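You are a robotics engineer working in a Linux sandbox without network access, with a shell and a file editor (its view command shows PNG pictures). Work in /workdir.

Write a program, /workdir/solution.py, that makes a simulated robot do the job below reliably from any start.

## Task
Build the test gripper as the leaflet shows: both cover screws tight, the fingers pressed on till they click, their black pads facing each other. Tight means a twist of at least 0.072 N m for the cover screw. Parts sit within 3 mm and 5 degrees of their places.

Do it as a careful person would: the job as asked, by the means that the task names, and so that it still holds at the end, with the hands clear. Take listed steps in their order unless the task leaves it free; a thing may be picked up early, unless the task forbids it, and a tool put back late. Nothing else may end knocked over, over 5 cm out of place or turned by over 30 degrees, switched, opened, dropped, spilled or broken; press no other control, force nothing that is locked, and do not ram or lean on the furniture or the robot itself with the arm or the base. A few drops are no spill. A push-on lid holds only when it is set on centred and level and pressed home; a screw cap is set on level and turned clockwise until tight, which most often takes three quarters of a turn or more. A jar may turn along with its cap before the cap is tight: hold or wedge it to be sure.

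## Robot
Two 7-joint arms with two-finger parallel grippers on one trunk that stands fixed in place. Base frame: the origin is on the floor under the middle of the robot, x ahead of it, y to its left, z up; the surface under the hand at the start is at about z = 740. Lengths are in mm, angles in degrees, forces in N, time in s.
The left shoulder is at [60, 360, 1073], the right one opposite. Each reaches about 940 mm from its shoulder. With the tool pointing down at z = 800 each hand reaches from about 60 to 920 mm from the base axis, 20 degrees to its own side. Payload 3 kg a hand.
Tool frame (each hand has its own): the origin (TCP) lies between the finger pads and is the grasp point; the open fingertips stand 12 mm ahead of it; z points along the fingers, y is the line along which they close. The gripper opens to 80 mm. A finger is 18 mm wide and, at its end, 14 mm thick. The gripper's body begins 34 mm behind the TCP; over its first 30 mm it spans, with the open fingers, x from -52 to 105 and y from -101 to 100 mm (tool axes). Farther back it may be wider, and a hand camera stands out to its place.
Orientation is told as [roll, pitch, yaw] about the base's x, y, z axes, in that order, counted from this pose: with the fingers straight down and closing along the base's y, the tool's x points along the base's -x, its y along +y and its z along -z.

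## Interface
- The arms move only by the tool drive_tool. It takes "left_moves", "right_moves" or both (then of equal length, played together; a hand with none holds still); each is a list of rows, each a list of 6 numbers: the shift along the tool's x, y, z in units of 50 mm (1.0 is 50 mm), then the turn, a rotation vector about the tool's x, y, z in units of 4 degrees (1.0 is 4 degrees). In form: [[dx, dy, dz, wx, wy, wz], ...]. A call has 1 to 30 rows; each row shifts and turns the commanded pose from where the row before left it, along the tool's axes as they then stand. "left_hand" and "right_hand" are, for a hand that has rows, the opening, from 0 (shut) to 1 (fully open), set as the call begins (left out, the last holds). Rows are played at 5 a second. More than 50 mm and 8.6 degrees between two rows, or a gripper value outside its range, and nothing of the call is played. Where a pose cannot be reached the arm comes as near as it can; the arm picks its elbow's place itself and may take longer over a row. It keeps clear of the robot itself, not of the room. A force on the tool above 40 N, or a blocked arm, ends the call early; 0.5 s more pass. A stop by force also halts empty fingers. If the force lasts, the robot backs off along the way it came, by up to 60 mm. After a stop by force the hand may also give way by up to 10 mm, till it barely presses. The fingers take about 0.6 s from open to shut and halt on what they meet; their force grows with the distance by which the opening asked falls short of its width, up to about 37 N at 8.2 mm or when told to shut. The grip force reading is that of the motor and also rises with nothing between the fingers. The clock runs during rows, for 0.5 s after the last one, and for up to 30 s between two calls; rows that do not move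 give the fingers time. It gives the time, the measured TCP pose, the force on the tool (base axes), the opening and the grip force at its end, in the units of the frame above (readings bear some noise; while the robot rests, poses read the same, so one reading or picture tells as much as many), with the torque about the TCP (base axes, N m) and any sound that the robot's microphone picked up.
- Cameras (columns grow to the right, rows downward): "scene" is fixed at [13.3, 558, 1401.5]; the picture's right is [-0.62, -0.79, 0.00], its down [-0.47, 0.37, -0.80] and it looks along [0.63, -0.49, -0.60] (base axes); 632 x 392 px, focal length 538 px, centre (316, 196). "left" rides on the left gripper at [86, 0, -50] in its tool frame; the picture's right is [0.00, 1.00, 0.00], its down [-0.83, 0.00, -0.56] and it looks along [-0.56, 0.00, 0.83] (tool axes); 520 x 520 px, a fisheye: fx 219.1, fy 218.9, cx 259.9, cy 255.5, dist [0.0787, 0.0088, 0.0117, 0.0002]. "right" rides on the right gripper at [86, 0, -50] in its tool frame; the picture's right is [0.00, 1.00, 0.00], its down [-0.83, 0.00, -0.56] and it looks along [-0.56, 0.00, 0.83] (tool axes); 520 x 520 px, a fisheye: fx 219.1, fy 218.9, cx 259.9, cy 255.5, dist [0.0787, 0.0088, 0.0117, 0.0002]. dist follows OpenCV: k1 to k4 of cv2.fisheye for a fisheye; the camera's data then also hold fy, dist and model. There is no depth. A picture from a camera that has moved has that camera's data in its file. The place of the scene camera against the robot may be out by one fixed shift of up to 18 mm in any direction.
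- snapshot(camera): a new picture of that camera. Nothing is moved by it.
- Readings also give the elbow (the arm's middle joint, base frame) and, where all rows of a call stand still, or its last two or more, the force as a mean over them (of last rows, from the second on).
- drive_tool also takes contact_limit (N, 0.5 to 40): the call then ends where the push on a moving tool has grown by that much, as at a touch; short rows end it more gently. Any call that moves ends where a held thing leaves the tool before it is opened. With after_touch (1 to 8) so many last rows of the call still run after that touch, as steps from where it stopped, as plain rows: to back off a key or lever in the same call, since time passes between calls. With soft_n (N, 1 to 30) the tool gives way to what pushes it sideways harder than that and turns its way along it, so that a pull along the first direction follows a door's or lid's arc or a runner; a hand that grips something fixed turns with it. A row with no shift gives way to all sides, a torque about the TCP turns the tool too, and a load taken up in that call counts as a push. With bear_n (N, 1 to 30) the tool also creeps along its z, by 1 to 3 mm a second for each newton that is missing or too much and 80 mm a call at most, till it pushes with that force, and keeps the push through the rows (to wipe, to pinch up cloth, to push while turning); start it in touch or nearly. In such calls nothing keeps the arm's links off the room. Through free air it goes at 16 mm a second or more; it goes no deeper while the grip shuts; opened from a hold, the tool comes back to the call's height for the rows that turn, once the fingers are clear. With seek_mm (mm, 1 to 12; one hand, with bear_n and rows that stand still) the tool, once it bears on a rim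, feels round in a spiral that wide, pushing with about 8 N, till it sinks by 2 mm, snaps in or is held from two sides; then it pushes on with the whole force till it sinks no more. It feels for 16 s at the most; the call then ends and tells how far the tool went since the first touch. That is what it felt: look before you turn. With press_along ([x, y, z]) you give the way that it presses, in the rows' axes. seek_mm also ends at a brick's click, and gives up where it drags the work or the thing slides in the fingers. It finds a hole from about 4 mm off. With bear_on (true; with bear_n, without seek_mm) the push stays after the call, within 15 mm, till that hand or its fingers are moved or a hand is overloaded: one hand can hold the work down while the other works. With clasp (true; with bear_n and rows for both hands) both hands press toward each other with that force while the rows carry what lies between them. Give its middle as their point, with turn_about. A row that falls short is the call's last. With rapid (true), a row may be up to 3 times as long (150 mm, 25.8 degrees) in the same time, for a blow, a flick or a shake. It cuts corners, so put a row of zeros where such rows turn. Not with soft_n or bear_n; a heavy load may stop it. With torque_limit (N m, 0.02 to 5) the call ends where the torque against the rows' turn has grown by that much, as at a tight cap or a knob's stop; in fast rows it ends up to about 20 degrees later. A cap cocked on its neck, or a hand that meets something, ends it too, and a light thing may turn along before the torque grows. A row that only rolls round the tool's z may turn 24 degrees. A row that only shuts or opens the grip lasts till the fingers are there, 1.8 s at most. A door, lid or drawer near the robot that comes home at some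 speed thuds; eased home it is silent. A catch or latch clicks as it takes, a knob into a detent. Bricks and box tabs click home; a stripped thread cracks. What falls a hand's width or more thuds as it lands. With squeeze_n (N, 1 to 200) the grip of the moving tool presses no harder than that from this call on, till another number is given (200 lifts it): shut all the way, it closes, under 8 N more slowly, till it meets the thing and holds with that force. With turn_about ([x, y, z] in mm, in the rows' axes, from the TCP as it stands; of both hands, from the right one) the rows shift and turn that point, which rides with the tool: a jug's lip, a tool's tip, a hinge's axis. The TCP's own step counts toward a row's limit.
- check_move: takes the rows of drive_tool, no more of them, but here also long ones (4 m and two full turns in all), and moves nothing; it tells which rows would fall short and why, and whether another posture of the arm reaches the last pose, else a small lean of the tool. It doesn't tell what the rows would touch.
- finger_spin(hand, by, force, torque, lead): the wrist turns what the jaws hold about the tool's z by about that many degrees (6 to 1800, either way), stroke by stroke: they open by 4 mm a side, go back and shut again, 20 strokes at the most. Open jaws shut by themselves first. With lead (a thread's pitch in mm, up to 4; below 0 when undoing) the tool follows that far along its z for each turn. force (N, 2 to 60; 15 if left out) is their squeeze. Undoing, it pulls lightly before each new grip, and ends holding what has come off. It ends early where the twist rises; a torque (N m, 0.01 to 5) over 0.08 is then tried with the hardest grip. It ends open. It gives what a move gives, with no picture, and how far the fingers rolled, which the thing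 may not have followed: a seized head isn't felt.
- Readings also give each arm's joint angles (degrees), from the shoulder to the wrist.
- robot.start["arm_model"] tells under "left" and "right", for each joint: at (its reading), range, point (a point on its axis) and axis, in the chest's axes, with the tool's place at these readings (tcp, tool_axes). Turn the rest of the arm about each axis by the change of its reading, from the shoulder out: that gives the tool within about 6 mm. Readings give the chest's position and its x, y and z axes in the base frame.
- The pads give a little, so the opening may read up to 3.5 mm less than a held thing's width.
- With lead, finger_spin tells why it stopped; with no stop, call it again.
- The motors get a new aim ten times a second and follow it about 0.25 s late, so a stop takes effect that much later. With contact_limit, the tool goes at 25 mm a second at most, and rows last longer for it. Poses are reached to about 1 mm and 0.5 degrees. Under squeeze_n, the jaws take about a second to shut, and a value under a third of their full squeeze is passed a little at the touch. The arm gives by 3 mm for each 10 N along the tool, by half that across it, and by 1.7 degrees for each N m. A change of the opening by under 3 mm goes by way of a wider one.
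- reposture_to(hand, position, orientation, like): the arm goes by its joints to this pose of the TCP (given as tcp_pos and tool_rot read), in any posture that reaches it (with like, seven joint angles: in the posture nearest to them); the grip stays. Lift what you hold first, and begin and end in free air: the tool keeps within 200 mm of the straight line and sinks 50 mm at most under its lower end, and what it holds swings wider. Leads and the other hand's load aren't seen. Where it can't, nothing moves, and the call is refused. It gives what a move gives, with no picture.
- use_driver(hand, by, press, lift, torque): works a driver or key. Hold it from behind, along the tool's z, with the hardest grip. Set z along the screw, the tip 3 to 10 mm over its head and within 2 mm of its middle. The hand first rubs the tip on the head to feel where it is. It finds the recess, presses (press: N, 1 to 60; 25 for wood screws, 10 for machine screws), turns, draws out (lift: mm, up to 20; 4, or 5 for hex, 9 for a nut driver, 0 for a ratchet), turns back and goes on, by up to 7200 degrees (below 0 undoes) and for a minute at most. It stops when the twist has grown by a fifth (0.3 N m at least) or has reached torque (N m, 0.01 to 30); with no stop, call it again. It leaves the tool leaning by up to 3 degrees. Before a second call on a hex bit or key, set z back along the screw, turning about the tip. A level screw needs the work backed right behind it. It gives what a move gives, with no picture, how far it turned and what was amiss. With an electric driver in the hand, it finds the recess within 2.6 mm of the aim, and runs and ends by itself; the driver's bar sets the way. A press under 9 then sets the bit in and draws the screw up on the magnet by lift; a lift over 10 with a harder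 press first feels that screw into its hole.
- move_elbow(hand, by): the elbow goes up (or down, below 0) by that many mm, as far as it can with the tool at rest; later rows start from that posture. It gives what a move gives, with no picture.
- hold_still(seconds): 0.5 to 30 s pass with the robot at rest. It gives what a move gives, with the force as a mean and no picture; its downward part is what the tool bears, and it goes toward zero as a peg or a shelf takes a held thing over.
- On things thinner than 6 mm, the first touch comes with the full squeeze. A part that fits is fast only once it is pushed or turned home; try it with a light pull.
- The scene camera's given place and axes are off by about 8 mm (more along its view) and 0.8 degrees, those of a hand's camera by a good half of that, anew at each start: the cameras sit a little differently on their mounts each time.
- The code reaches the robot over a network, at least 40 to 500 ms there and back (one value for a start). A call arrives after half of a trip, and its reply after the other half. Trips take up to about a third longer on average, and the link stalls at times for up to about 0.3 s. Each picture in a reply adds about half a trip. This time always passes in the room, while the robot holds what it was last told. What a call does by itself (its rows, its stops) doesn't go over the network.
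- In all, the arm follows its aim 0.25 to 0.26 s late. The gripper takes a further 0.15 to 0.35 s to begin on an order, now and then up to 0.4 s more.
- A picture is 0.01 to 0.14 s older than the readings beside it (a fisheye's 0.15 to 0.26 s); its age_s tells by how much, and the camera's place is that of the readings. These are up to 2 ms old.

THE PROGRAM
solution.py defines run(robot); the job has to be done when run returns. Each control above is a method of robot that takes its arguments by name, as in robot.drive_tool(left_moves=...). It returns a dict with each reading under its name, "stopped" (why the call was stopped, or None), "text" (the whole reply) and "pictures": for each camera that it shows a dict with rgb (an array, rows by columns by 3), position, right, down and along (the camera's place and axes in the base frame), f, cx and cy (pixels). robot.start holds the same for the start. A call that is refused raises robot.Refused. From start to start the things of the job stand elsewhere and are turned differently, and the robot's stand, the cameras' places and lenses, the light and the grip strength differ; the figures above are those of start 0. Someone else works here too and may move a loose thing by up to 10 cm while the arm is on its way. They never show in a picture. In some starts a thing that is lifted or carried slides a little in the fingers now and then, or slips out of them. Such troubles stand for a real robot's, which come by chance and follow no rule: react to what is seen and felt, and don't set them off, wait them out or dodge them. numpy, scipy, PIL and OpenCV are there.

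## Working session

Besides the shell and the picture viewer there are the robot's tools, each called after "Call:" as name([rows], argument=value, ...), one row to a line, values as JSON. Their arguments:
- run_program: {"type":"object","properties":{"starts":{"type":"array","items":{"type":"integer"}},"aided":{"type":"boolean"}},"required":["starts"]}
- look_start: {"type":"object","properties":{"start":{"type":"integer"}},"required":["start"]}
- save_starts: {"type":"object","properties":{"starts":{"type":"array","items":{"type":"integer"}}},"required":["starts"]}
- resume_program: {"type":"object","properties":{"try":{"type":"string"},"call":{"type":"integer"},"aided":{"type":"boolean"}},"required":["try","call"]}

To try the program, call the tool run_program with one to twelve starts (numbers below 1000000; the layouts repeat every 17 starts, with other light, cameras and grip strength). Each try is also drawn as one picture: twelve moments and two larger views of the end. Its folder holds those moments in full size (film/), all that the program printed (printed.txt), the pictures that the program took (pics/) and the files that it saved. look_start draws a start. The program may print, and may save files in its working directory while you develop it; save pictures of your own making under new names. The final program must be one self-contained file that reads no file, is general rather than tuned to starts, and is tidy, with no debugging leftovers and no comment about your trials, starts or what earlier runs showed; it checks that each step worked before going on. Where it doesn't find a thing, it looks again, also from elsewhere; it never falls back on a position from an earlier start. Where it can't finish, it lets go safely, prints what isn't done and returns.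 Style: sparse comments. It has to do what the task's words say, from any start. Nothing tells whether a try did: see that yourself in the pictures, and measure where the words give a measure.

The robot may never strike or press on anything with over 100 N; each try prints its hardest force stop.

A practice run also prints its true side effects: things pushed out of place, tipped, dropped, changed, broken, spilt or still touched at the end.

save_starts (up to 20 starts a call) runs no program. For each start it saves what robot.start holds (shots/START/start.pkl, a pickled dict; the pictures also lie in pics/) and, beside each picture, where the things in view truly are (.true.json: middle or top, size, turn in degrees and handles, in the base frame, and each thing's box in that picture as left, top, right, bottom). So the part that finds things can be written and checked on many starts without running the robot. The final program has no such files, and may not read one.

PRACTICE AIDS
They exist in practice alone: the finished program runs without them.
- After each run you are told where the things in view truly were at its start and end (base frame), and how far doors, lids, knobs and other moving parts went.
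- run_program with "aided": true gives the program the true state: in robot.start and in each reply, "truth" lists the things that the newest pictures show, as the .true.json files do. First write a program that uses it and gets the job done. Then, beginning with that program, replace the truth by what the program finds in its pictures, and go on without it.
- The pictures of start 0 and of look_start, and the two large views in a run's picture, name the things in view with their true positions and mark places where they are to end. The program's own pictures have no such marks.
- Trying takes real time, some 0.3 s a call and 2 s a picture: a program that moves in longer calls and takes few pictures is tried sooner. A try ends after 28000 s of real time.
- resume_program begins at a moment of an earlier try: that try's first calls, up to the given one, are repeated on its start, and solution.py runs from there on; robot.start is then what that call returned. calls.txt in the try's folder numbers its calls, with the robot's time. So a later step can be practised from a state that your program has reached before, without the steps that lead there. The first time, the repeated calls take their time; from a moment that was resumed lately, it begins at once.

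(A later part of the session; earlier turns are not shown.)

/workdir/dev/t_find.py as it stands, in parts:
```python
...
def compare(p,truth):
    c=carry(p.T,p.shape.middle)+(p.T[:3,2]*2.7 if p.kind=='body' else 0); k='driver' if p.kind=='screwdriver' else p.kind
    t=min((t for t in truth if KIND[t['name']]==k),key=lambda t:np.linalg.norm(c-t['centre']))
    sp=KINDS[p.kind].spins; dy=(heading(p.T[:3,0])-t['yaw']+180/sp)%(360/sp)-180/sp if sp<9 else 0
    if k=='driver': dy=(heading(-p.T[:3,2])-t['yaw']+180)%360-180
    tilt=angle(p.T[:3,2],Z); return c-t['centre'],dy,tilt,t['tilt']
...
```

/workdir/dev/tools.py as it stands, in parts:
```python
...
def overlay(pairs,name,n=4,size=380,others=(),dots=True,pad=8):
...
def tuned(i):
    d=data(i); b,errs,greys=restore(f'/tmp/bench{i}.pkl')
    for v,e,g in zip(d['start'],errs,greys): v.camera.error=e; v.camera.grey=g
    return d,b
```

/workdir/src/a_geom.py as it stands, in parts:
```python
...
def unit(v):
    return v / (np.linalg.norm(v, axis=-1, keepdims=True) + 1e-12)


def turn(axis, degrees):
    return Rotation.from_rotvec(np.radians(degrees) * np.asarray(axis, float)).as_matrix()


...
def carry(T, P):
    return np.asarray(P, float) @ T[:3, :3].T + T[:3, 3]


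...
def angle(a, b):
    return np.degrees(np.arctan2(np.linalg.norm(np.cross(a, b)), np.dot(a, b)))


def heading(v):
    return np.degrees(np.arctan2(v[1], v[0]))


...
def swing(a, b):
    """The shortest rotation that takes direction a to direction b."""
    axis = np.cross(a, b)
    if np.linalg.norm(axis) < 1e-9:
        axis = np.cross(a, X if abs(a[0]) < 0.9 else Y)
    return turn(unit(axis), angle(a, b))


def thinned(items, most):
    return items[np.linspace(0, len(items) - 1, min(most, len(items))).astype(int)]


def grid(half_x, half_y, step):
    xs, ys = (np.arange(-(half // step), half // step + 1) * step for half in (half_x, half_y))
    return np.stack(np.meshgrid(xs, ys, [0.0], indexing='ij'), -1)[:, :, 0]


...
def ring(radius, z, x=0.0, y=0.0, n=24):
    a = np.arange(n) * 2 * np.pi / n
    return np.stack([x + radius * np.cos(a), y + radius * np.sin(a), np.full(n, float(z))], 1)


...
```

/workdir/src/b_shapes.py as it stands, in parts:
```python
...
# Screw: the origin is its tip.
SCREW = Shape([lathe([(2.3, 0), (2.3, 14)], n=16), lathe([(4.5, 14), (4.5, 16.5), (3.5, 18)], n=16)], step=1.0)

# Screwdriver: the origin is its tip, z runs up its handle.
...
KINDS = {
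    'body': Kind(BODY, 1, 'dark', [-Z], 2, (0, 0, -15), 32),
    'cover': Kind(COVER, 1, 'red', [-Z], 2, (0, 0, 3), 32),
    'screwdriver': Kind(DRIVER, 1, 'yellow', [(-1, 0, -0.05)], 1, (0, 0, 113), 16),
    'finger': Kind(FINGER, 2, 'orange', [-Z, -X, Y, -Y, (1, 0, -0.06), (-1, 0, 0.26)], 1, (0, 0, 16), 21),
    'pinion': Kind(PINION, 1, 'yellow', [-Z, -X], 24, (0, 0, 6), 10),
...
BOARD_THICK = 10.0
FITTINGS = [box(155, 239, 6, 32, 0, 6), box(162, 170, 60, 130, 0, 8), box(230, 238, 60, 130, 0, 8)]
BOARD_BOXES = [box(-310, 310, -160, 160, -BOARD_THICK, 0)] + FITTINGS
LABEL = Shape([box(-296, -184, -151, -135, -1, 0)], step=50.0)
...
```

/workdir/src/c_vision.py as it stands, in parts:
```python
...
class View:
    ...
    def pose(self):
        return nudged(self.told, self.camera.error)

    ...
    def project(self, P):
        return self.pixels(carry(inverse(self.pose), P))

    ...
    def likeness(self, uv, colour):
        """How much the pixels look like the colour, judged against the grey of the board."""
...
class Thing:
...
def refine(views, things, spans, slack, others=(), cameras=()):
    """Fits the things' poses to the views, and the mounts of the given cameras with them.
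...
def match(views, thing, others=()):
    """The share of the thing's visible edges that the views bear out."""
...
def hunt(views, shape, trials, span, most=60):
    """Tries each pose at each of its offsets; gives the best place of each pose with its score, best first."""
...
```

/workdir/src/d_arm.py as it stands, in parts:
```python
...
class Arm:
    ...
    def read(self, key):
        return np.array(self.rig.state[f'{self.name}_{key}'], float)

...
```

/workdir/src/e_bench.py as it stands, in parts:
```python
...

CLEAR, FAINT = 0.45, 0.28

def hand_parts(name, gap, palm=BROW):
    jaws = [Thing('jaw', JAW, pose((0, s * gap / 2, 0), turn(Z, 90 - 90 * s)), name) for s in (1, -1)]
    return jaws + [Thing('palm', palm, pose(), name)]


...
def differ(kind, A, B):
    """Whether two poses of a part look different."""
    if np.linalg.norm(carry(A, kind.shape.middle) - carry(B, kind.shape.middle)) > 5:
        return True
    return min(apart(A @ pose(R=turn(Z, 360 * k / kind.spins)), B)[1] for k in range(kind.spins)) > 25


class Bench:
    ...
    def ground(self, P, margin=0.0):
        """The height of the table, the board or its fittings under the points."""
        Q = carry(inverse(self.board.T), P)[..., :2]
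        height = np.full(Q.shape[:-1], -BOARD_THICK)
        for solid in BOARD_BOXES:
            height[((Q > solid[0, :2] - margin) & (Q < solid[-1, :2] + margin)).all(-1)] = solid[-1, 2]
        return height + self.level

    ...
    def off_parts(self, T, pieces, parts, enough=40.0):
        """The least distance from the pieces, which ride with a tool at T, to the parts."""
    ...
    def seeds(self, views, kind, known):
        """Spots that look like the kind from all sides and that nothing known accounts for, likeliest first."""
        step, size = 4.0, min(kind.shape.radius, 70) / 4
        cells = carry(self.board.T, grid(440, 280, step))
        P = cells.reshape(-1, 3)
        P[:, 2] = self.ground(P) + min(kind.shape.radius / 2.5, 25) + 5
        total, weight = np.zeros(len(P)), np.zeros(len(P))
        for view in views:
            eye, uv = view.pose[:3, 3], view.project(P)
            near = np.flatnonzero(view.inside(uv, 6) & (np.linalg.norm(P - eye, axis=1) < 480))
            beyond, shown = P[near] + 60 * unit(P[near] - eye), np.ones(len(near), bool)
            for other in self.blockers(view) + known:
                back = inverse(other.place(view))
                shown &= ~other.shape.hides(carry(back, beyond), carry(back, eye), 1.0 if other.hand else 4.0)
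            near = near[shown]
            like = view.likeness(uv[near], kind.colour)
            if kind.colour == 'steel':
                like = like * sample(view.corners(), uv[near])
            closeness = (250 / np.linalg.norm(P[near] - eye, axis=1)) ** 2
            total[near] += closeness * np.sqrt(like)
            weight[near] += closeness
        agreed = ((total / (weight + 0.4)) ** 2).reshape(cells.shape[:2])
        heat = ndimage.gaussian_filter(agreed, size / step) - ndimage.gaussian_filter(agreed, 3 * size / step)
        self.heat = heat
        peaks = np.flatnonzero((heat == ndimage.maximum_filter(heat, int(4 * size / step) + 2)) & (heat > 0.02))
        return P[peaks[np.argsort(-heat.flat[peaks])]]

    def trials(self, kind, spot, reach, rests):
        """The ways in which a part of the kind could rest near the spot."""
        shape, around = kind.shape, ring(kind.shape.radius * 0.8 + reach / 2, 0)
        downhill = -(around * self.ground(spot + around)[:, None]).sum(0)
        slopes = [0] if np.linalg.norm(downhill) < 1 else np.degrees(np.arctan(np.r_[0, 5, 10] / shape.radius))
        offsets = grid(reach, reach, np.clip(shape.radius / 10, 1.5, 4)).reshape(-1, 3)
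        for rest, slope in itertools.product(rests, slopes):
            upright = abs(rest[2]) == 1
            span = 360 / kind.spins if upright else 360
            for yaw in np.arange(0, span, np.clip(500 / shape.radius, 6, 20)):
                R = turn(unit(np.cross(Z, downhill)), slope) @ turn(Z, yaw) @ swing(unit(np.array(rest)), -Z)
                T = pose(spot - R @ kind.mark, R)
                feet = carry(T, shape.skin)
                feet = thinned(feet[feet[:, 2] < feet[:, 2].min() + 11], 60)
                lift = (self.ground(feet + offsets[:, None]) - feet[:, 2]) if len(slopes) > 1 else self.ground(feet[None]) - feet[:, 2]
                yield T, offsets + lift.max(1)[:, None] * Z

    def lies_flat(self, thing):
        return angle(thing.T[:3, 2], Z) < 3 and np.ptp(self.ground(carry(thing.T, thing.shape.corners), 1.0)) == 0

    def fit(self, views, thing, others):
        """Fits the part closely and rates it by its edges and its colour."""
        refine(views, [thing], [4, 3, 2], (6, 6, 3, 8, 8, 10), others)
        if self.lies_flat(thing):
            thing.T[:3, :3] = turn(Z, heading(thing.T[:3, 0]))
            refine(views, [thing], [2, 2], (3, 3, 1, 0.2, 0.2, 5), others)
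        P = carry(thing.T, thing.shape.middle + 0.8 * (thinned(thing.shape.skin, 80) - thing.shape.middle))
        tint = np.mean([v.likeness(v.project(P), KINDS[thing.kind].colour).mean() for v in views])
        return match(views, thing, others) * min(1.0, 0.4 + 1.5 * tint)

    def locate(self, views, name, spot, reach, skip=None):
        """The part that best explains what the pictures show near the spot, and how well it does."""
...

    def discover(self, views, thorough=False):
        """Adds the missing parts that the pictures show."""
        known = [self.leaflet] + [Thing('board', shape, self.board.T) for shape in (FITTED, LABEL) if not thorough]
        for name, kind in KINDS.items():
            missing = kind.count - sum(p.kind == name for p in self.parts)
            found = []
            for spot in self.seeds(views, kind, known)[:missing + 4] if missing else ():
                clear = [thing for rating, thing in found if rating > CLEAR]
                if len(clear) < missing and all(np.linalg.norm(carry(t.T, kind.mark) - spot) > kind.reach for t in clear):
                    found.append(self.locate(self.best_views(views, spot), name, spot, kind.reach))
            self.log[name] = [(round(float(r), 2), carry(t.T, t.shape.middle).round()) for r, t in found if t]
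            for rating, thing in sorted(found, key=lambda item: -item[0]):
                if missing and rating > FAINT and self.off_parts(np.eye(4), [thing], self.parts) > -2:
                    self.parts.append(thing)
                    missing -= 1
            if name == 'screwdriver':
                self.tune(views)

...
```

View /tmp/a.png

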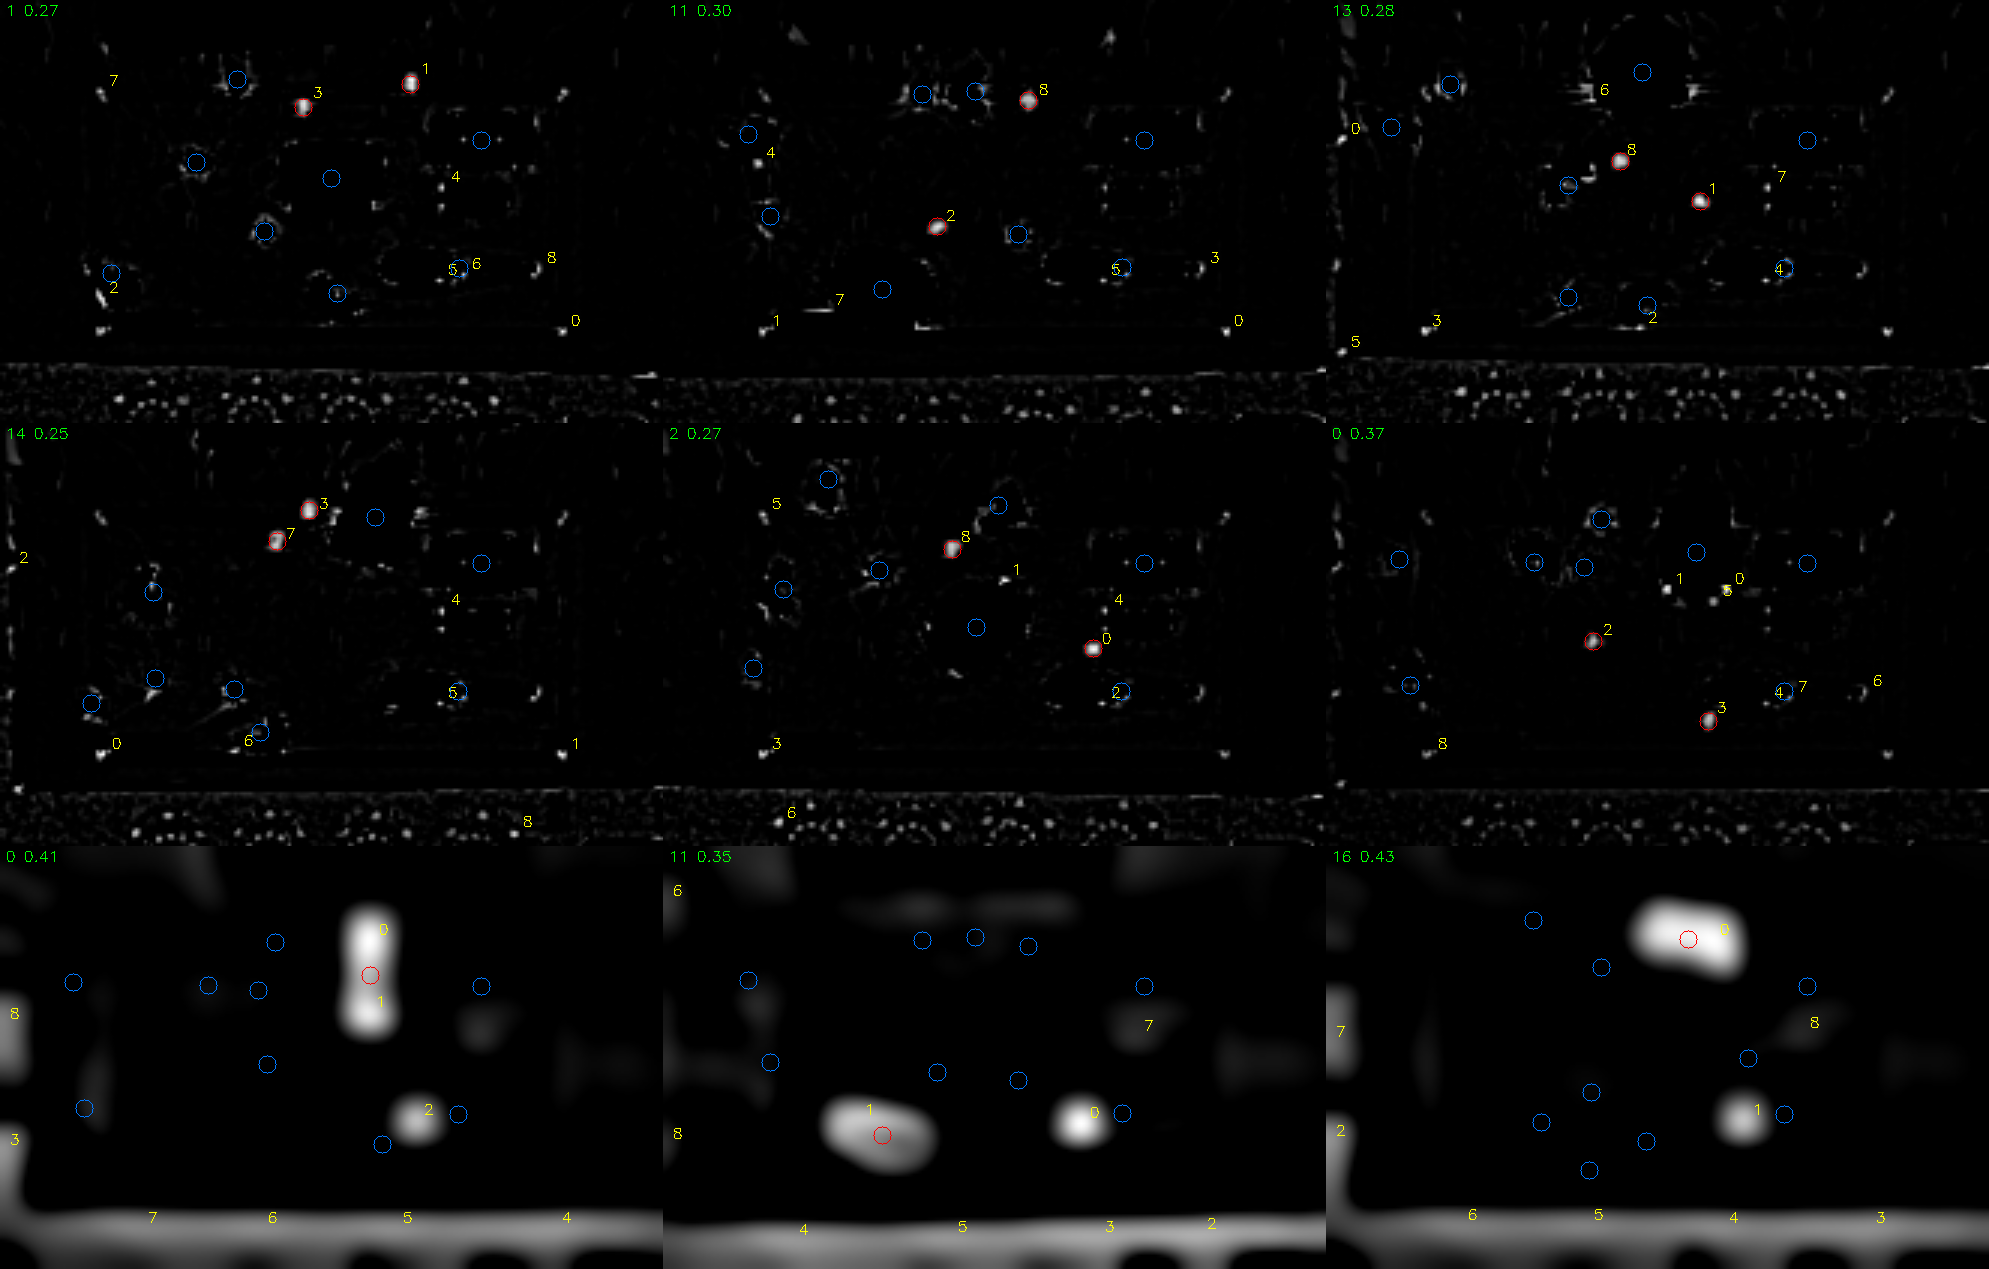

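```bash
cd /workdir && python - <<'E'
p='src/b_shapes.py'; s=open(p).read()
s=s.replace("box(155, 239, 6, 32, 0, 6)","box(155, 239, 7, 32, 0, 8)").replace("box(-310, 310, -160, 160, -BOARD_THICK, 0)","box(-309.3, 309.3, -159.3, 159.3, -BOARD_THICK, 0)")
s=s.replace("(0, 0, -15), 32)","(0, 0, -15), 48)")
open(p,'w').write(s)
p='src/e_bench.py'; s=open(p).read()
s=s.replace("min(kind.shape.radius, 70) / 4","np.clip(kind.shape.radius / 3.5, 6, 25)").replace("CLEAR, FAINT = 0.45, 0.28","CLEAR, FAINT = 0.55, 0.3")
s=s.replace("[:missing + 4] if missing","[:4 * missing] if missing").replace("rating > CLEAR]","rating > CLEAR - 0.1]").replace("(heat > 0.02)","(heat > 0.01)")
open(p,'w').write(s)
E
cd dev; export OMP_NUM_THREADS=1 OPENBLAS_NUM_THREADS=1; (python t_find.py 0 1 2 3 4 5 6 7 8 > /tmp/o1 2>&1 & python t_find.py 9 10 11 12 13 14 15 16 > /tmp/o2 2>&1; wait); cat /tmp/o1 /tmp/o2
```

```text
== 0 board [-0.3 -0.3 -0.3] n 10 t 2.0 15.6 bod[0.76] cov[0.74] scr[0.16,0.48] fin[0.58,0.67] pin[0.85] rac[0.52,0.54] scr[0.48,0.43,0.27,0.17,0.31,0.21,0.33,0.24]
== 1 board [-0.  -0.3 -0.5] n 10 t 1.6 12.5 bod[0.74] cov[0.76] scr[0.13,0.53] fin[0.68,0.72] pin[0.8] rac[0.64,0.52] scr[0.58,0.31,0.32,0.31,0.27,0.21,0.19,0.21]
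     screw [422. 169. 758.] err [-265.9  256.1   -0.7] dyaw 0 tilt 31 true 0
== 2 board [ 0.  -0.1 -0.6] n 10 t 1.9 15.1 bod[0.77] cov[0.73] scr[0.15,0.54] fin[0.74,0.65] pin[0.56] rac[0.66,0.53] scr[0.55,0.58]
     pinion [500. 166. 750.] err [-0.1  1.   1. ] dyaw 0 tilt 83 true 90
== 3 board [-0.2 -0.1 -0.5] n 10 t 1.8 8.2 bod[0.76] cov[0.74] scr[0.53] fin[0.72,0.64] pin[0.87] rac[0.66,0.67] scr[0.64,0.64]
== 4 board [-0.6 -0.3 -0.5] n 10 t 1.7 8.3 bod[0.68] cov[0.74] scr[0.18,0.51] fin[0.65,0.68] pin[0.79] rac[0.6,0.61] scr[0.56,0.46]
     screw [ 793. -206.  759.] err [-0.7 -0.4  0.1] dyaw 0 tilt 7 true 0
== 5 board [-0.1 -0.4 -0.3] n 10 t 1.7 11.3 bod[0.72] cov[0.72] scr[0.48] fin[0.63,0.65] pin[0.8] rac[0.62,0.55] scr[0.52,0.35,0.28,0.34,0.32,0.31,0.26,0.19]
     screw [ 747. -150.  747.] err [ 0.5 -7.5 -2. ] dyaw 0 tilt 48 true 0
== 6 board [-0.4 -0.7 -0.6] n 10 t 1.6 10.4 bod[0.73] cov[0.76] scr[0.45,0.16,0.13] fin[0.76,0.71] pin[0.87] rac[0.62,0.46] scr[0.56,0.58]
== 7 board [-0.3 -0.1 -0.4] n 10 t 1.7 8.8 bod[0.76] cov[0.73] scr[0.18,0.54] fin[0.67,0.59] pin[0.86] rac[0.64,0.6] scr[0.59,0.64]
== 8 board [-0.3  0.1 -0.4] n 10 t 1.9 8.4 bod[0.8] cov[0.75] scr[0.49] fin[0.72,0.71] pin[0.86] rac[0.64,0.63] scr[0.49,0.6]
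== 9 board [-0.1 -0.7 -0.2] n 10 t 1.7 12.0 bod[0.56] cov[0.55] scr[0.15,0.39,0.07] fin[0.6,0.66] pin[0.82] rac[0.6,0.59] scr[0.56,0.48]
== 10 board [-0.3  0.1 -0.5] n 10 t 1.6 9.0 bod[0.75] cov[0.75] scr[0.15,0.53] fin[0.67,0.7] pin[0.87] rac[0.67,0.59] scr[0.56,0.6]
== 11 board [-0.5 -0.1 -0.4] n 10 t 1.8 12.5 bod[0.2,0.7] cov[0.75] scr[0.16,0.54] fin[0.68,0.65] pin[0.83] rac[0.62,0.63] scr[0.51,0.62]
== 12 board [-0.1 -0.3 -0.4] n 10 t 1.7 14.3 bod[0.74] cov[0.73] scr[0.51] fin[0.66,0.63] pin[0.86] rac[0.56,0.15,0.29,0.64] scr[0.59,0.57]
     screw [ 667. -147.  758.] err [ 0.4  0.5 -0.6] dyaw 0 tilt 7 true 0
== 13 board [-0.1 -0.8 -0.6] n 10 t 1.7 11.9 bod[0.69] cov[0.71] scr[0.54] fin[0.67,0.75] pin[0.64] rac[0.64,0.53] scr[0.58,0.52]
== 14 board [ 0.3 -0.2 -0.5] n 10 t 2.0 8.9 bod[0.68] cov[0.69] scr[0.13,0.52] fin[0.71,0.72] pin[0.8] rac[0.62,0.62] scr[0.57,0.66]
     screw [764. -48. 749.] err [ 0.2 -0.2  0. ] dyaw 0 tilt 8 true 0
== 15 board [-0.2 -0.4 -0.4] n 10 t 1.8 10.5 bod[0.73] cov[0.68] scr[0.18,0.49] fin[0.69,0.66] pin[0.76] rac[0.65,0.63] scr[0.44,0.47,0.21,0.28,0.3,0.21,0.22,0.28]
== 16 board [-0.3 -0.3 -0.5] n 10 t 1.7 8.5 bod[0.66] cov[0.75] scr[0.53] fin[0.71,0.65] pin[0.83] rac[0.61,0.69] scr[0.5,0.55]
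```

```bash
cd /workdir/dev && cat > t_close.py <<'E'
from t_find import *
kinds=sys.argv[1].split(','); O=[]; R={}
for i in map(int,sys.argv[2:]):
    d,b=tuned(i)
    for k,t,vs in d['close']:
        k='screwdriver' if k=='driver' else k
        if k not in kinds and kinds!=['all']: continue
        c=np.array(t['centre']); old=min((p for p in b.parts if p.kind==k),key=lambda p:np.linalg.norm(carry(p.T,p.shape.middle)-c))
        spot=carry(old.T,KINDS[k].mark) if np.linalg.norm(carry(old.T,old.shape.middle)-c)<12 else c
        r,p=b.locate(vs,k,spot+[2,-2,0],10,old); 
        if p is None: print(i,k,'none'); continue
        e,dy,tilt,tt=compare(p,d['truth']); R.setdefault(k,[]).append(np.r_[r,e,dy if tt<45 else 0,tilt if tt==0 else 0])
        bad=np.linalg.norm(e)>1.8 or (abs(dy)>3 and tt<45) or (abs(tilt-tt)>3 and k!='screwdriver') or r<.45
        if bad: print(i,k,c,'r %.2f'%r,'err',e.round(1),'dyaw %.0f tilt %.0f true %s'%(dy,tilt,tt))
        if bad or tt>45 and k!='screwdriver': O+=[(v,p) for v in vs]
for k,r in R.items(): r=np.array(r); print(k,'rating',np.percentile(r[:,0],[0,20,50]),'mean',r[:,1:].mean(0),'sd',r[:,1:].std(0))
if O: overlay(O[:32],'/tmp/c_%s.png'%kinds[0],8,240,pad=14)
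E
export OMP_NUM_THREADS=1 OPENBLAS_NUM_THREADS=1; (python t_close.py screw,pinion,cover,screwdriver $(seq 0 16) > /tmp/o1 2>&1 & python t_close.py rack,finger,body $(seq 0 16) > /tmp/o2 2>&1; wait); cat /tmp/o1 /tmp/o2
```

```text
0 screw [536.  55. 759.] r 0.44 err [-1.   0.7  0. ] dyaw 0 tilt 0 true 0
0 pinion [698.  45. 755.] r 0.76 err [-0.2  0.1  0.5] dyaw 0 tilt 3 true 0
0 screwdriver [ 470. -200.  765.] r 0.52 err [ 0.3  1.1 -3.1] dyaw -0 tilt 87 true 0
1 screwdriver [ 479. -299.  765.] r 0.40 err [-2.1  1.  -3.2] dyaw -2 tilt 87 true 0
1 screw [ 722. -229.  743.] r 0.37 err [-0.8 -0.2  3.8] dyaw 0 tilt 8 true 80
1 screw [688. -87. 759.] r 0.66 err [ 0.8 -0.1  0.6] dyaw 0 tilt 3 true 0
2 screw [663. -97. 759.] r 0.56 err [ 1.8  0.5 -0.2] dyaw 0 tilt 4 true 0
2 screw [ 534. -287.  759.] r 0.56 err [ 0.6  1.1 -1. ] dyaw 0 tilt 4 true 0
2 screwdriver [ 478. -326.  765.] r 0.53 err [-0.1  1.  -3.2] dyaw -0 tilt 86 true 0
3 screw [384. -16. 759.] r 0.64 err [-0.6 -0.8 -0. ] dyaw 0 tilt 3 true 0
3 screwdriver [ 457. -274.  765.] r 0.52 err [ 0.2  0.8 -3. ] dyaw 0 tilt 87 true 0
4 screw [830. -86. 759.] r 0.54 err [ 0.1 -0.2  0.6] dyaw 0 tilt 4 true 0
4 screwdriver [ 637. -284.  765.] r 0.49 err [-0.6  0.9 -2.9] dyaw -0 tilt 87 true 0
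5 pinion [527. 116. 755.] r 0.79 err [-0.5 -0.   1. ] dyaw 0 tilt 3 true 0
5 screw [740. -95. 759.] r 0.52 err [0.2 0.8 0.9] dyaw 0 tilt 5 true 0
5 screw [ 746. -142.  749.] r 0.60 err [-2.   0.7 -0.3] dyaw 0 tilt 3 true 0
5 screwdriver [ 505. -272.  765.] r 0.41 err [ 2.1  0.5 -0.9] dyaw 1 tilt 88 true 0
6 screw [783. -58. 759.] r 0.56 err [-0.3  1.1 -0.5] dyaw 0 tilt 4 true 0
6 screw [ 720. -142.  759.] r 0.56 err [ 0.4  0.8 -0.1] dyaw 0 tilt 4 true 0
6 screwdriver [ 579. -211.  765.] r 0.40 err [-2.   1.1 -2.7] dyaw -2 tilt 87 true 0
7 screw [ 606. -119.  759.] r 0.51 err [ 0.3  1.4 -0.7] dyaw 0 tilt 4 true 0
7 screwdriver [ 420. -250.  765.] r 0.50 err [ 0.5  1.  -2.5] dyaw -0 tilt 87 true 0
8 screwdriver [ 470. -250.  765.] r 0.38 err [ 1.8  0.1 -2.5] dyaw 1 tilt 87 true 0
8 screw [ 731. -175.  749.] r 0.55 err [-0.5 -0.8  0.3] dyaw 0 tilt 3 true 0
9 pinion [388. 117. 755.] r 0.84 err [-0.4 -0.   1. ] dyaw 0 tilt 3 true 0
9 screw [364. -83. 759.] r 0.51 err [-0.4  1.2  0.1] dyaw 0 tilt 8 true 0
9 screwdriver [ 413. -220.  765.] r 0.50 err [ 0.1  0.8 -2.4] dyaw -1 tilt 87 true 0
9 screw [ 665. -248.  749.] r 0.54 err [-0.6  0.9  1.9] dyaw 0 tilt 5 true 0
10 screwdriver [ 570. -200.  765.] r 0.51 err [-0.8  0.7 -3.3] dyaw -0 tilt 87 true 0
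11 screw [ 757. -112.  759.] r 0.49 err [-0.2  0.3  0.4] dyaw 0 tilt 4 true 0
12 screwdriver [ 505. -215.  765.] r 0.41 err [ 1.2  0.4 -3.3] dyaw 1 tilt 87 true 0
12 screw [ 667. -148.  759.] r 0.61 err [ 0.  -0.5 -1.6] dyaw 0 tilt 4 true 0
12 pinion [461. 123. 755.] r 0.80 err [-0.4 -0.2  0.8] dyaw 0 tilt 3 true 0
13 pinion [655. 255. 750.] r 0.55 err [-0.9  1.2 -6. ] dyaw 0 tilt 8 true 35
13 screw [505. -81. 759.] r 0.61 err [ 1.2 -0.7 -1.4] dyaw 0 tilt 4 true 0
13 screwdriver [ 418. -195.  765.] r 0.50 err [ 0.1  1.2 -2.6] dyaw -1 tilt 87 true 0
14 pinion [509. 244. 750.] r 0.79 err [-0.9 -0.2  0.9] dyaw 0 tilt 40 true 36
14 screw [764. -48. 749.] r 0.55 err [ 1.1 -0.3 -0.4] dyaw 0 tilt 6 true 0
14 screwdriver [ 521. -245.  765.] r 0.46 err [ 1.   0.8 -2.5] dyaw 1 tilt 87 true 0
15 screw [626. -56. 759.] r 0.41 err [-0.   1.5  0. ] dyaw 0 tilt 0 true 0
15 screw [ 784. -149.  759.] r 0.41 err [-0.6  0.9 -0.2] dyaw 0 tilt 4 true 0
15 pinion [ 676. -206.  755.] r 0.78 err [ 0.2 -0.3  0.8] dyaw 0 tilt 4 true 0
15 screwdriver [ 614. -211.  765.] r 0.35 err [-2.   1.5 -3. ] dyaw -3 tilt 87 true 0
16 pinion [778. 135. 745.] r 0.74 err [-0.3  0.1  0.5] dyaw 0 tilt 4 true 0
16 screwdriver [ 520. -200.  765.] r 0.54 err [ 0.4  1.  -3. ] dyaw -0 tilt 86 true 0
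screw rating [0.37 0.49 0.55] mean [-0.07  0.22 -0.22  0.    2.25] sd [0.77 0.75 0.99 0.   2.26]
pinion rating [0.55 0.76 0.8 ] mean [-0.15  0.12  0.35  0.    1.27] sd [0.42 0.44 1.61 0.   1.74]
screwdriver rating [0.35 0.4  0.49] mean [ 0.07  0.84 -2.64 -0.13 86.95] sd [1.23 0.33 0.73 1.16 0.5 ]
cover rating [0.73 0.78 0.83] mean [0.2  0.06 0.2  0.06 0.08] sd [0.32 0.29 0.36 0.26 0.04]
0 rack [477. 299. 763.] r 0.38 err [ 0.7 -0.4  1.6] dyaw -1 tilt 16 true 13
1 finger [723.   2. 773.] r 0.45 err [-1.9  1.6  1.9] dyaw 10 tilt 1 true 0
2 rack [ 723. -158.  762.] r 0.44 err [-0.1  0.7  1.7] dyaw 2 tilt 11 true 18
3 rack [743. -36. 757.] r 0.49 err [-1.6 -0.8 -0.7] dyaw 5 tilt 0 true 0
4 finger [559.  38. 783.] r 0.61 err [0.  0.6 0.5] dyaw -4 tilt 1 true 0
4 body [ 756. -113.  776.] r 0.49 err [-1.9  0.9 -2. ] dyaw -2 tilt 0 true 0
4 rack [ 650. -115.  767.] r 0.43 err [-1.2  1.1  0.1] dyaw -1 tilt 0 true 0
5 rack [684. 182. 767.] r 0.43 err [1.3 1.7 0.1] dyaw 4 tilt 1 true 0
6 rack [579.  96. 767.] r 0.43 err [ 1.1  0.8 -0.8] dyaw 6 tilt 0 true 0
7 rack [499. 257. 757.] r 0.44 err [-0.5  1.7 -0.1] dyaw 5 tilt 0 true 0
8 body [534. -10. 776.] r 0.42 err [-2.5 -0.2 -0.6] dyaw 3 tilt 0 true 0
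8 rack [543. 117. 767.] r 0.50 err [-0.3 -1.5 -0.8] dyaw 4 tilt 0 true 0
8 rack [696. 186. 767.] r 0.48 err [-1.3  0.9 -1.3] dyaw -1 tilt 5 true 0
11 rack [715. 262. 764.] r 0.50 err [-1.  -2.5  1.2] dyaw -1 tilt 16 true 12
12 rack [448. 211. 767.] r 0.50 err [ 1.2  1.3 -0.4] dyaw 5 tilt 1 true 0
13 body [675.  -1. 772.] r 0.44 err [ 1.7  0.7 -0.5] dyaw -4 tilt 9 true 8
13 rack [365. -13. 767.] r 0.50 err [1.2 0.9 0.6] dyaw 4 tilt 0 true 0
14 rack [468.  20. 767.] r 0.43 err [-2.1  2.2 -0.2] dyaw 8 tilt 0 true 0
15 rack [734. 125. 767.] r 0.47 err [-1.7  0.9 -1.2] dyaw -4 tilt 3 true 0
16 rack [548.  58. 767.] r 0.36 err [ 1.7  0.9 -0.5] dyaw 4 tilt 4 true 0
16 body [752. -71. 774.] r 0.59 err [ 2.  -1.9  2.3] dyaw 0 tilt 2 true 5
16 rack [ 594. -152.  767.] r 0.51 err [ 0.3  1.6 -2.6] dyaw -0 tilt 0 true 0
finger rating [0.45 0.65 0.69] mean [-0.24  0.13  0.28  0.42  0.23] sd [0.43 0.42 0.45 2.22 0.35]
rack rating [0.36 0.44 0.55] mean [-0.1   0.38 -0.23  1.15  0.55] sd [0.93 0.93 0.78 2.61 1.17]
body rating [0.42 0.51 0.73] mean [ 0.04 -0.06 -0.19  0.28  0.26] sd [1.13 0.74 0.83 1.38 0.4 ]
```

View /tmp/c_screw.png

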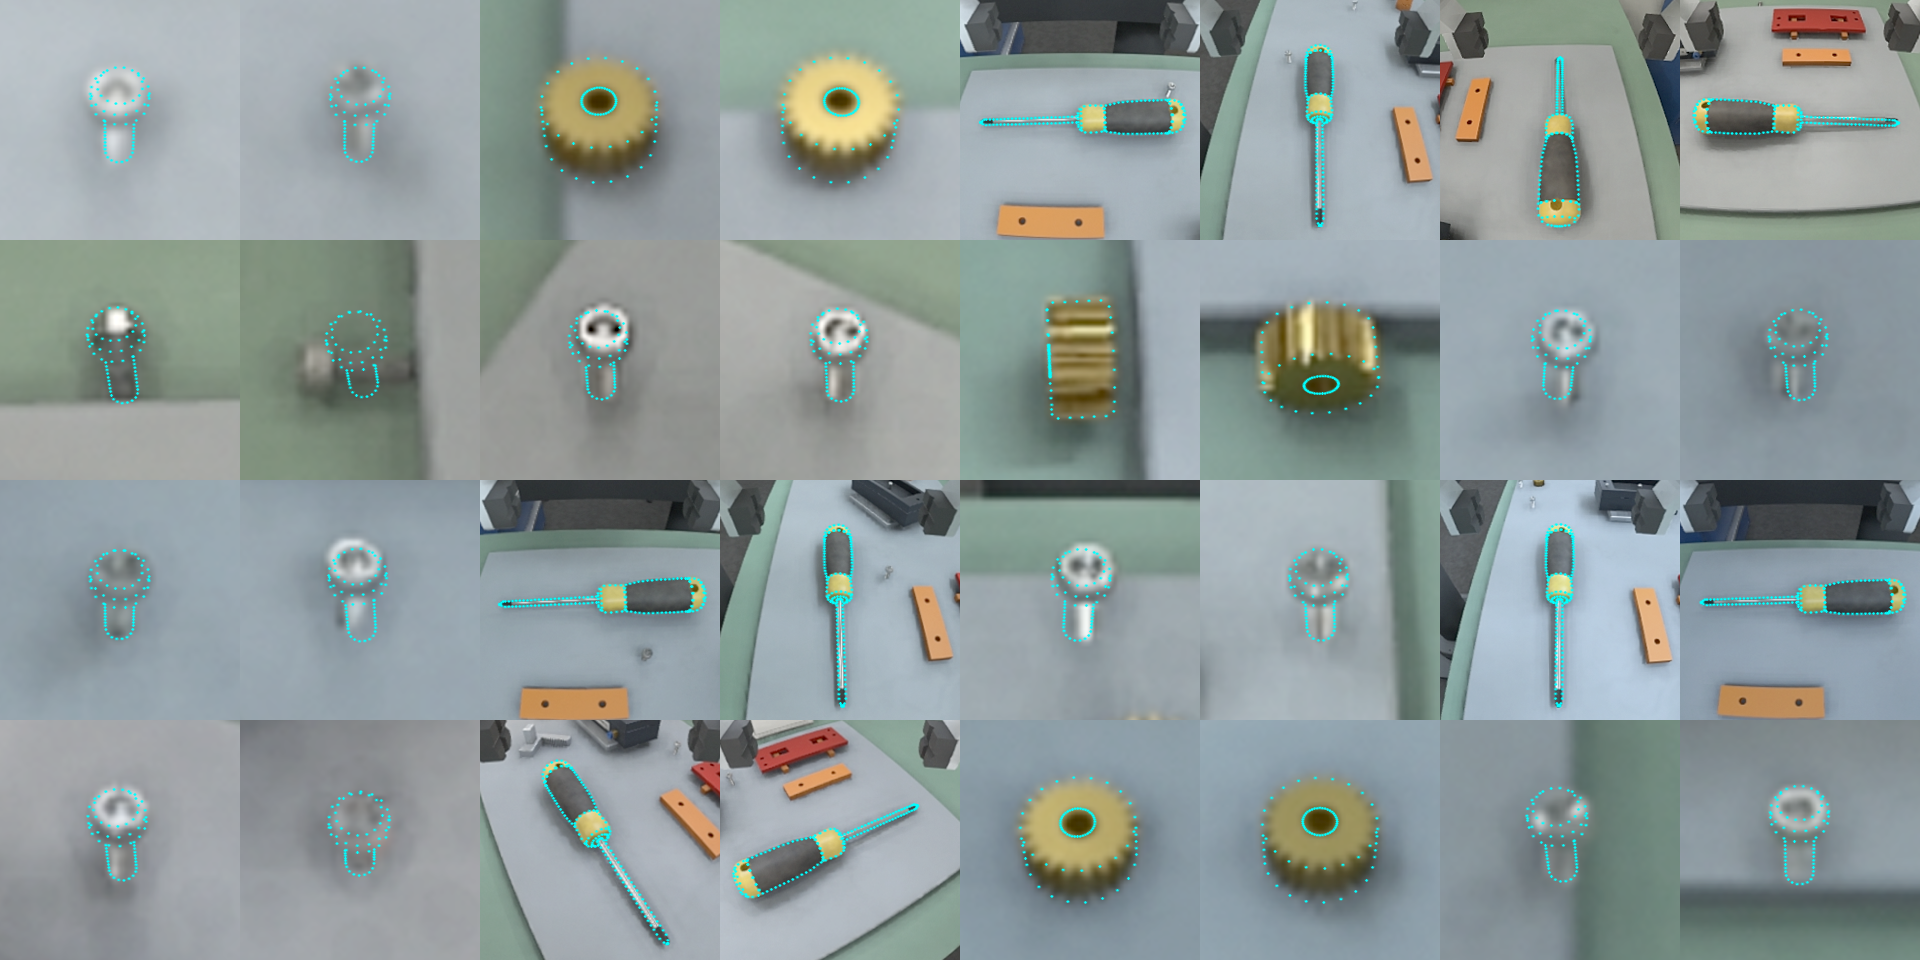

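```bash
cd /workdir && python - <<'E'
p='src/e_bench.py'; s=open(p).read()
a=s.index("    def lies_flat"); b=s.index("        P = carry(thing.T, thing.shape.middle + 0.8")
s=s[:a]+'''    def fit(self, views, thing, others):
        """Fits the part closely and rates it by its edges and its colour."""
        if np.ptp(self.ground(carry(thing.T, thing.shape.corners), -1.2)):
            refine(views, [thing], SPANS, (6, 6, 3, 8, 8, 10), others)
            if angle(thing.T[:3, 2], Z) < max(2, 90 / thing.shape.radius):
                thing.T[:3, :3] = turn(Z, heading(thing.T[:3, 0]))
                refine(views, [thing], SPANS[-2:], RESTING, others)
        else:
            refine(views, [thing], SPANS, RESTING, others)
'''+s[b:]
s=s.replace("CLEAR, FAINT = 0.55, 0.3","CLEAR, FAINT = 0.55, 0.3\nSPANS, RESTING = (6, 5, 4, 3, 2), (6, 6, 0.5, 0.3, 0.3, 10)")
s=s.replace('''                lift = (self.ground(feet + offsets[:, None]) - feet[:, 2]) if len(slopes) > 1 else self.ground(feet[None]) - feet[:, 2]
''','''                lift = self.ground(feet + offsets[:None if len(slopes) > 1 else 1, None], -1.2) - feet[:, 2]
''')
open(p,'w').write(s)
E
cd dev; sed -i "s/bad=np.linalg.norm(e)>1.8 or/bad=np.linalg.norm(e*(1,1,k!='screwdriver'))>1.8 or/" t_close.py
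export OMP_NUM_THREADS=1 OPENBLAS_NUM_THREADS=1; (python t_close.py screw,pinion,cover,screwdriver $(seq 0 16) > /tmp/o1 2>&1 & python t_close.py rack,finger,body $(seq 0 16) > /tmp/o2 2>&1; wait); cat /tmp/o1 /tmp/o2
```

```text
0 screw [536.  55. 759.] r 0.40 err [-0.1 -0.9 -0.3] dyaw 0 tilt 0 true 0
1 screwdriver [ 479. -299.  765.] r 0.39 err [-2.5  0.9 -2.6] dyaw -2 tilt 87 true 0
1 screw [ 722. -229.  743.] r 0.33 err [-1.4 -0.3  3. ] dyaw 0 tilt 109 true 80
5 screw [ 746. -142.  749.] r 0.59 err [-1.9  0.7 -0.4] dyaw 0 tilt 0 true 0
5 screwdriver [ 505. -272.  765.] r 0.42 err [ 1.5  0.4 -1.8] dyaw 1 tilt 87 true 0
6 screwdriver [ 579. -211.  765.] r 0.41 err [-1.6  0.7 -2.4] dyaw -2 tilt 87 true 0
9 screw [364. -83. 759.] r 0.44 err [ 0.7  1.3 -0.1] dyaw 0 tilt 0 true 0
9 screw [ 665. -248.  749.] r 0.45 err [-0.6  1.1  0.1] dyaw 0 tilt 0 true 0
11 screwdriver [ 532. -234.  765.] r 0.45 err [ 0.7  0.5 -1.5] dyaw 1 tilt 88 true 0
13 pinion [655. 255. 750.] r 0.41 err [6.7 0.4 4.8] dyaw 0 tilt 0 true 35
14 pinion [509. 244. 750.] r 0.80 err [-0.9 -0.2  0.8] dyaw 0 tilt 40 true 36
14 screw [764. -48. 749.] r 0.42 err [ 0.6 -0.1 -0.4] dyaw 0 tilt 0 true 0
15 screw [626. -56. 759.] r 0.44 err [-0.1  1.2 -0.2] dyaw 0 tilt 0 true 0
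15 screw [ 784. -149.  759.] r 0.36 err [-0.9  1.1 -0.4] dyaw 0 tilt 0 true 0
15 screwdriver [ 614. -211.  765.] r 0.43 err [-0.6  0.5 -2. ] dyaw -2 tilt 87 true 0
screw rating [0.33 0.45 0.53] mean [-0.01  0.19 -0.32  0.    0.03] sd [0.75 0.74 0.65 0.   0.02]
pinion rating [0.41 0.73 0.79] mean [0.24 0.01 0.82 0.   0.02] sd [1.66 0.35 1.01 0.   0.01]
screwdriver rating [0.39 0.44 0.48] mean [-0.23  0.43 -2.09 -0.48 87.2 ] sd [0.88 0.25 0.37 0.84 0.19]
cover rating [0.74 0.78 0.82] mean [0.19 0.06 0.12 0.06 0.14] sd [0.3  0.3  0.32 0.25 0.05]
2 rack [606. 127. 767.] r 0.65 err [0.5 0.2 0.8] dyaw 0 tilt 4 true 0
13 finger [596. 333. 751.] r 0.64 err [0.  0.1 1.2] dyaw -1 tilt 97 true 93
14 rack [468.  20. 767.] r 0.55 err [-0.7  0.6  2.8] dyaw -1 tilt 5 true 0
16 body [752. -71. 774.] r 0.55 err [-1.4 -0.5  1.2] dyaw -2 tilt 4 true 5
finger rating [0.59 0.65 0.69] mean [-0.18  0.04  0.02  0.17  0.14] sd [0.33 0.33 0.31 1.15 0.09]
rack rating [0.55 0.61 0.64] mean [-0.11  0.   -0.05 -0.13  0.45] sd [0.38 0.4  0.67 0.58 1.16]
body rating [0.55 0.76 0.77] mean [ 0.05  0.01 -0.25  0.03  0.16] sd [0.46 0.36 0.39 0.55 0.11]
```

View /tmp/c_rack.png

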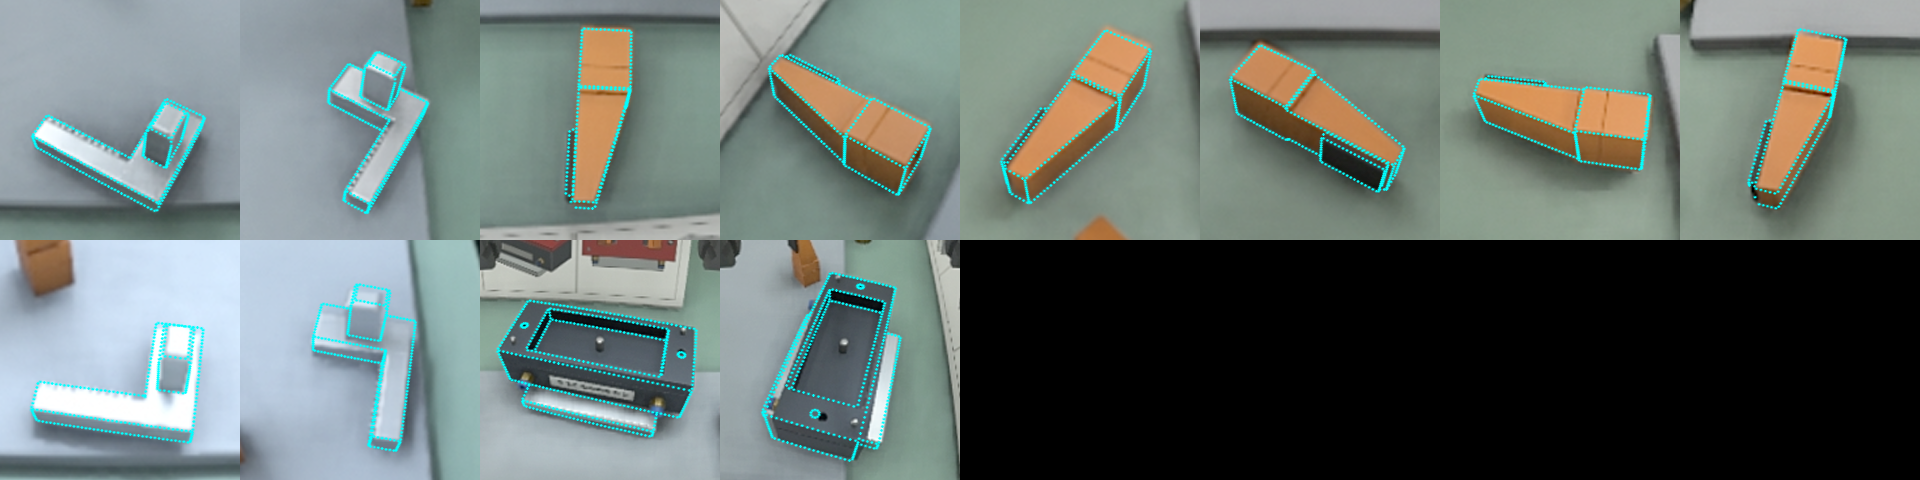

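```bash
cd /workdir && python - <<'E'
p='src/e_bench.py'; s=open(p).read()
a=s.index("    def trials"); b=s.index("    def discover")
s=s[:a]+'''    def tilts(self, kind, spot, reach):
        """Level, and near a step in the ground also tipped down that step."""
        around = ring(kind.shape.radius * 0.8 + reach / 2, 0)
        downhill = -(around * self.ground(spot + around)[:, None]).sum(0)
        drops = (0.5, 1.1) if np.linalg.norm(downhill) > 1 else ()
        slopes = [np.degrees(np.arctan(drop * BOARD_THICK / kind.shape.radius)) for drop in drops]
        return [np.eye(3)] + [turn(unit(np.cross(Z, downhill)), slope) for slope in slopes]

    def trials(self, kind, spot, reach, rests, tilt):
        """The ways in which a part of the kind could rest near the spot."""
        shape = kind.shape
        offsets = grid(reach, reach, np.clip(min(shape.radius, 2 * reach) / 10, 1.2, 4)).reshape(-1, 3)
        even = np.ptp(self.ground(spot + grid(reach + shape.radius, reach + shape.radius, 8))) == 0
        for rest in rests:
            for yaw in np.arange(0, 360 / kind.spins if abs(rest[2]) == 1 else 360, np.clip(400 / shape.radius, 4, 15)):
                R = tilt @ turn(Z, yaw) @ swing(unit(np.array(rest)), -Z)
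                T = pose(spot - R @ kind.mark, R)
                feet = carry(T, shape.skin)
                feet = thinned(feet[feet[:, 2] < feet[:, 2].min() + BOARD_THICK], 60)
                lift = self.ground(feet + offsets[:1 if even else None, None], -1.2) - feet[:, 2]
                yield T, offsets + lift.max(1)[:, None] * Z

    def rate(self, views, thing, others):
        """How well the part's edges and its colour agree with the pictures."""
        P = carry(thing.T, thing.shape.middle + 0.8 * (thinned(thing.shape.skin, 80) - thing.shape.middle))
        tint = np.mean([v.likeness(v.project(P), KINDS[thing.kind].colour).mean() for v in views])
        return match(views, thing, others) * min(1.0, 0.4 + 1.5 * tint)

    def locate(self, views, name, spot, reach, skip=None):
        """The part that best explains what the pictures show near the spot, and how well it does."""
        kind = KINDS[name]
        parts = [p for p in self.parts if p is not skip]
        others = parts + hand_parts(views[0].camera.name, 80)
        best = (0.0, None)
        for unusual, rests in enumerate((kind.rests[:1], kind.rests[1:])):
            for tipped, tilt in enumerate(self.tilts(kind, spot, reach)):
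                tried = []
                for _, T in hunt(views, kind.shape, self.trials(kind, spot, reach, rests, tilt), 2):
                    if len(tried) < 3 and all(differ(kind, T, other) for other in tried):
                        tried.append(T)
                        thing = Thing(name, kind.shape, T)
                        refine(views, [thing], SPANS, LOOSE if tipped else RESTING, others)
                        rating = self.rate(views, thing, others) - 0.02 * unusual - 0.04 * bool(tipped)
                        if rating > best[0] and self.off_parts(np.eye(4), [thing], parts) > -2:
                            best = (rating, thing)
            if best[0] > CLEAR:
                break
        return best

'''+s[b:]
s=s.replace("SPANS, RESTING = (6, 5, 4, 3, 2), (6, 6, 0.5, 0.3, 0.3, 10)","SPANS, RESTING, LOOSE = (6, 5, 4, 3, 2), (6, 6, 0.5, 0.3, 0.3, 10), (6, 6, 3, 6, 6, 10)")
open(p,'w').write(s)
p='src/b_shapes.py'; s=open(p).read()
s=s.replace("(3.5, 18)], n=16)], step=1.0)","(3.5, 18)], n=16)],\n              [(ring(2.1, 18, n=12), Z)], step=1.0)")
open(p,'w').write(s)
E
cd dev; export OMP_NUM_THREADS=1 OPENBLAS_NUM_THREADS=1; time (python t_close.py screw,pinion $(seq 0 16) > /tmp/o1 2>&1 & python t_close.py rack,body $(seq 0 16) > /tmp/o2 2>&1; wait); cat /tmp/o1 /tmp/o2
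```

```text
0 screw [536.  55. 759.] r 0.44 err [-0.9 -0.7 -0.4] dyaw 0 tilt 0 true 0
1 screw [ 722. -229.  743.] r 0.37 err [-1.2 -0.2  5.2] dyaw 0 tilt 107 true 80
9 screw [364. -83. 759.] r 0.42 err [-1.1  1.6 -0.1] dyaw 0 tilt 0 true 0
13 pinion [655. 255. 750.] r 0.50 err [-0.1  0.8 -5.4] dyaw 0 tilt 0 true 35
14 pinion [509. 244. 750.] r 0.75 err [-0.9 -0.3  0.9] dyaw 0 tilt 41 true 36
15 screw [626. -56. 759.] r 0.43 err [ 0.2 -0.8 -0. ] dyaw 0 tilt 0 true 0
15 screw [ 784. -149.  759.] r 0.38 err [-0.9  1.  -0.4] dyaw 0 tilt 0 true 0
16 screw [483. -15. 759.] r 0.42 err [ 0.4 -0.8 -0.6] dyaw 0 tilt 0 true 0
screw rating [0.37 0.47 0.53] mean [-0.03  0.09 -0.25  0.    0.03] sd [0.76 0.73 0.97 0.   0.02]
pinion rating [0.5  0.73 0.78] mean [-0.14  0.02  0.21  0.    0.02] sd [0.42 0.38 1.42 0.   0.01]
rack rating [0.56 0.61 0.64] mean [-0.09 -0.03 -0.2  -0.15  0.15] sd [0.38 0.4  0.37 0.48 0.28]
body rating [0.71 0.76 0.77] mean [ 0.15  0.01 -0.33  0.16  0.16] sd [0.29 0.36 0.15 0.25 0.11]
real	0m51.130s
user	1m9.750s
sys	0m0.646s
```

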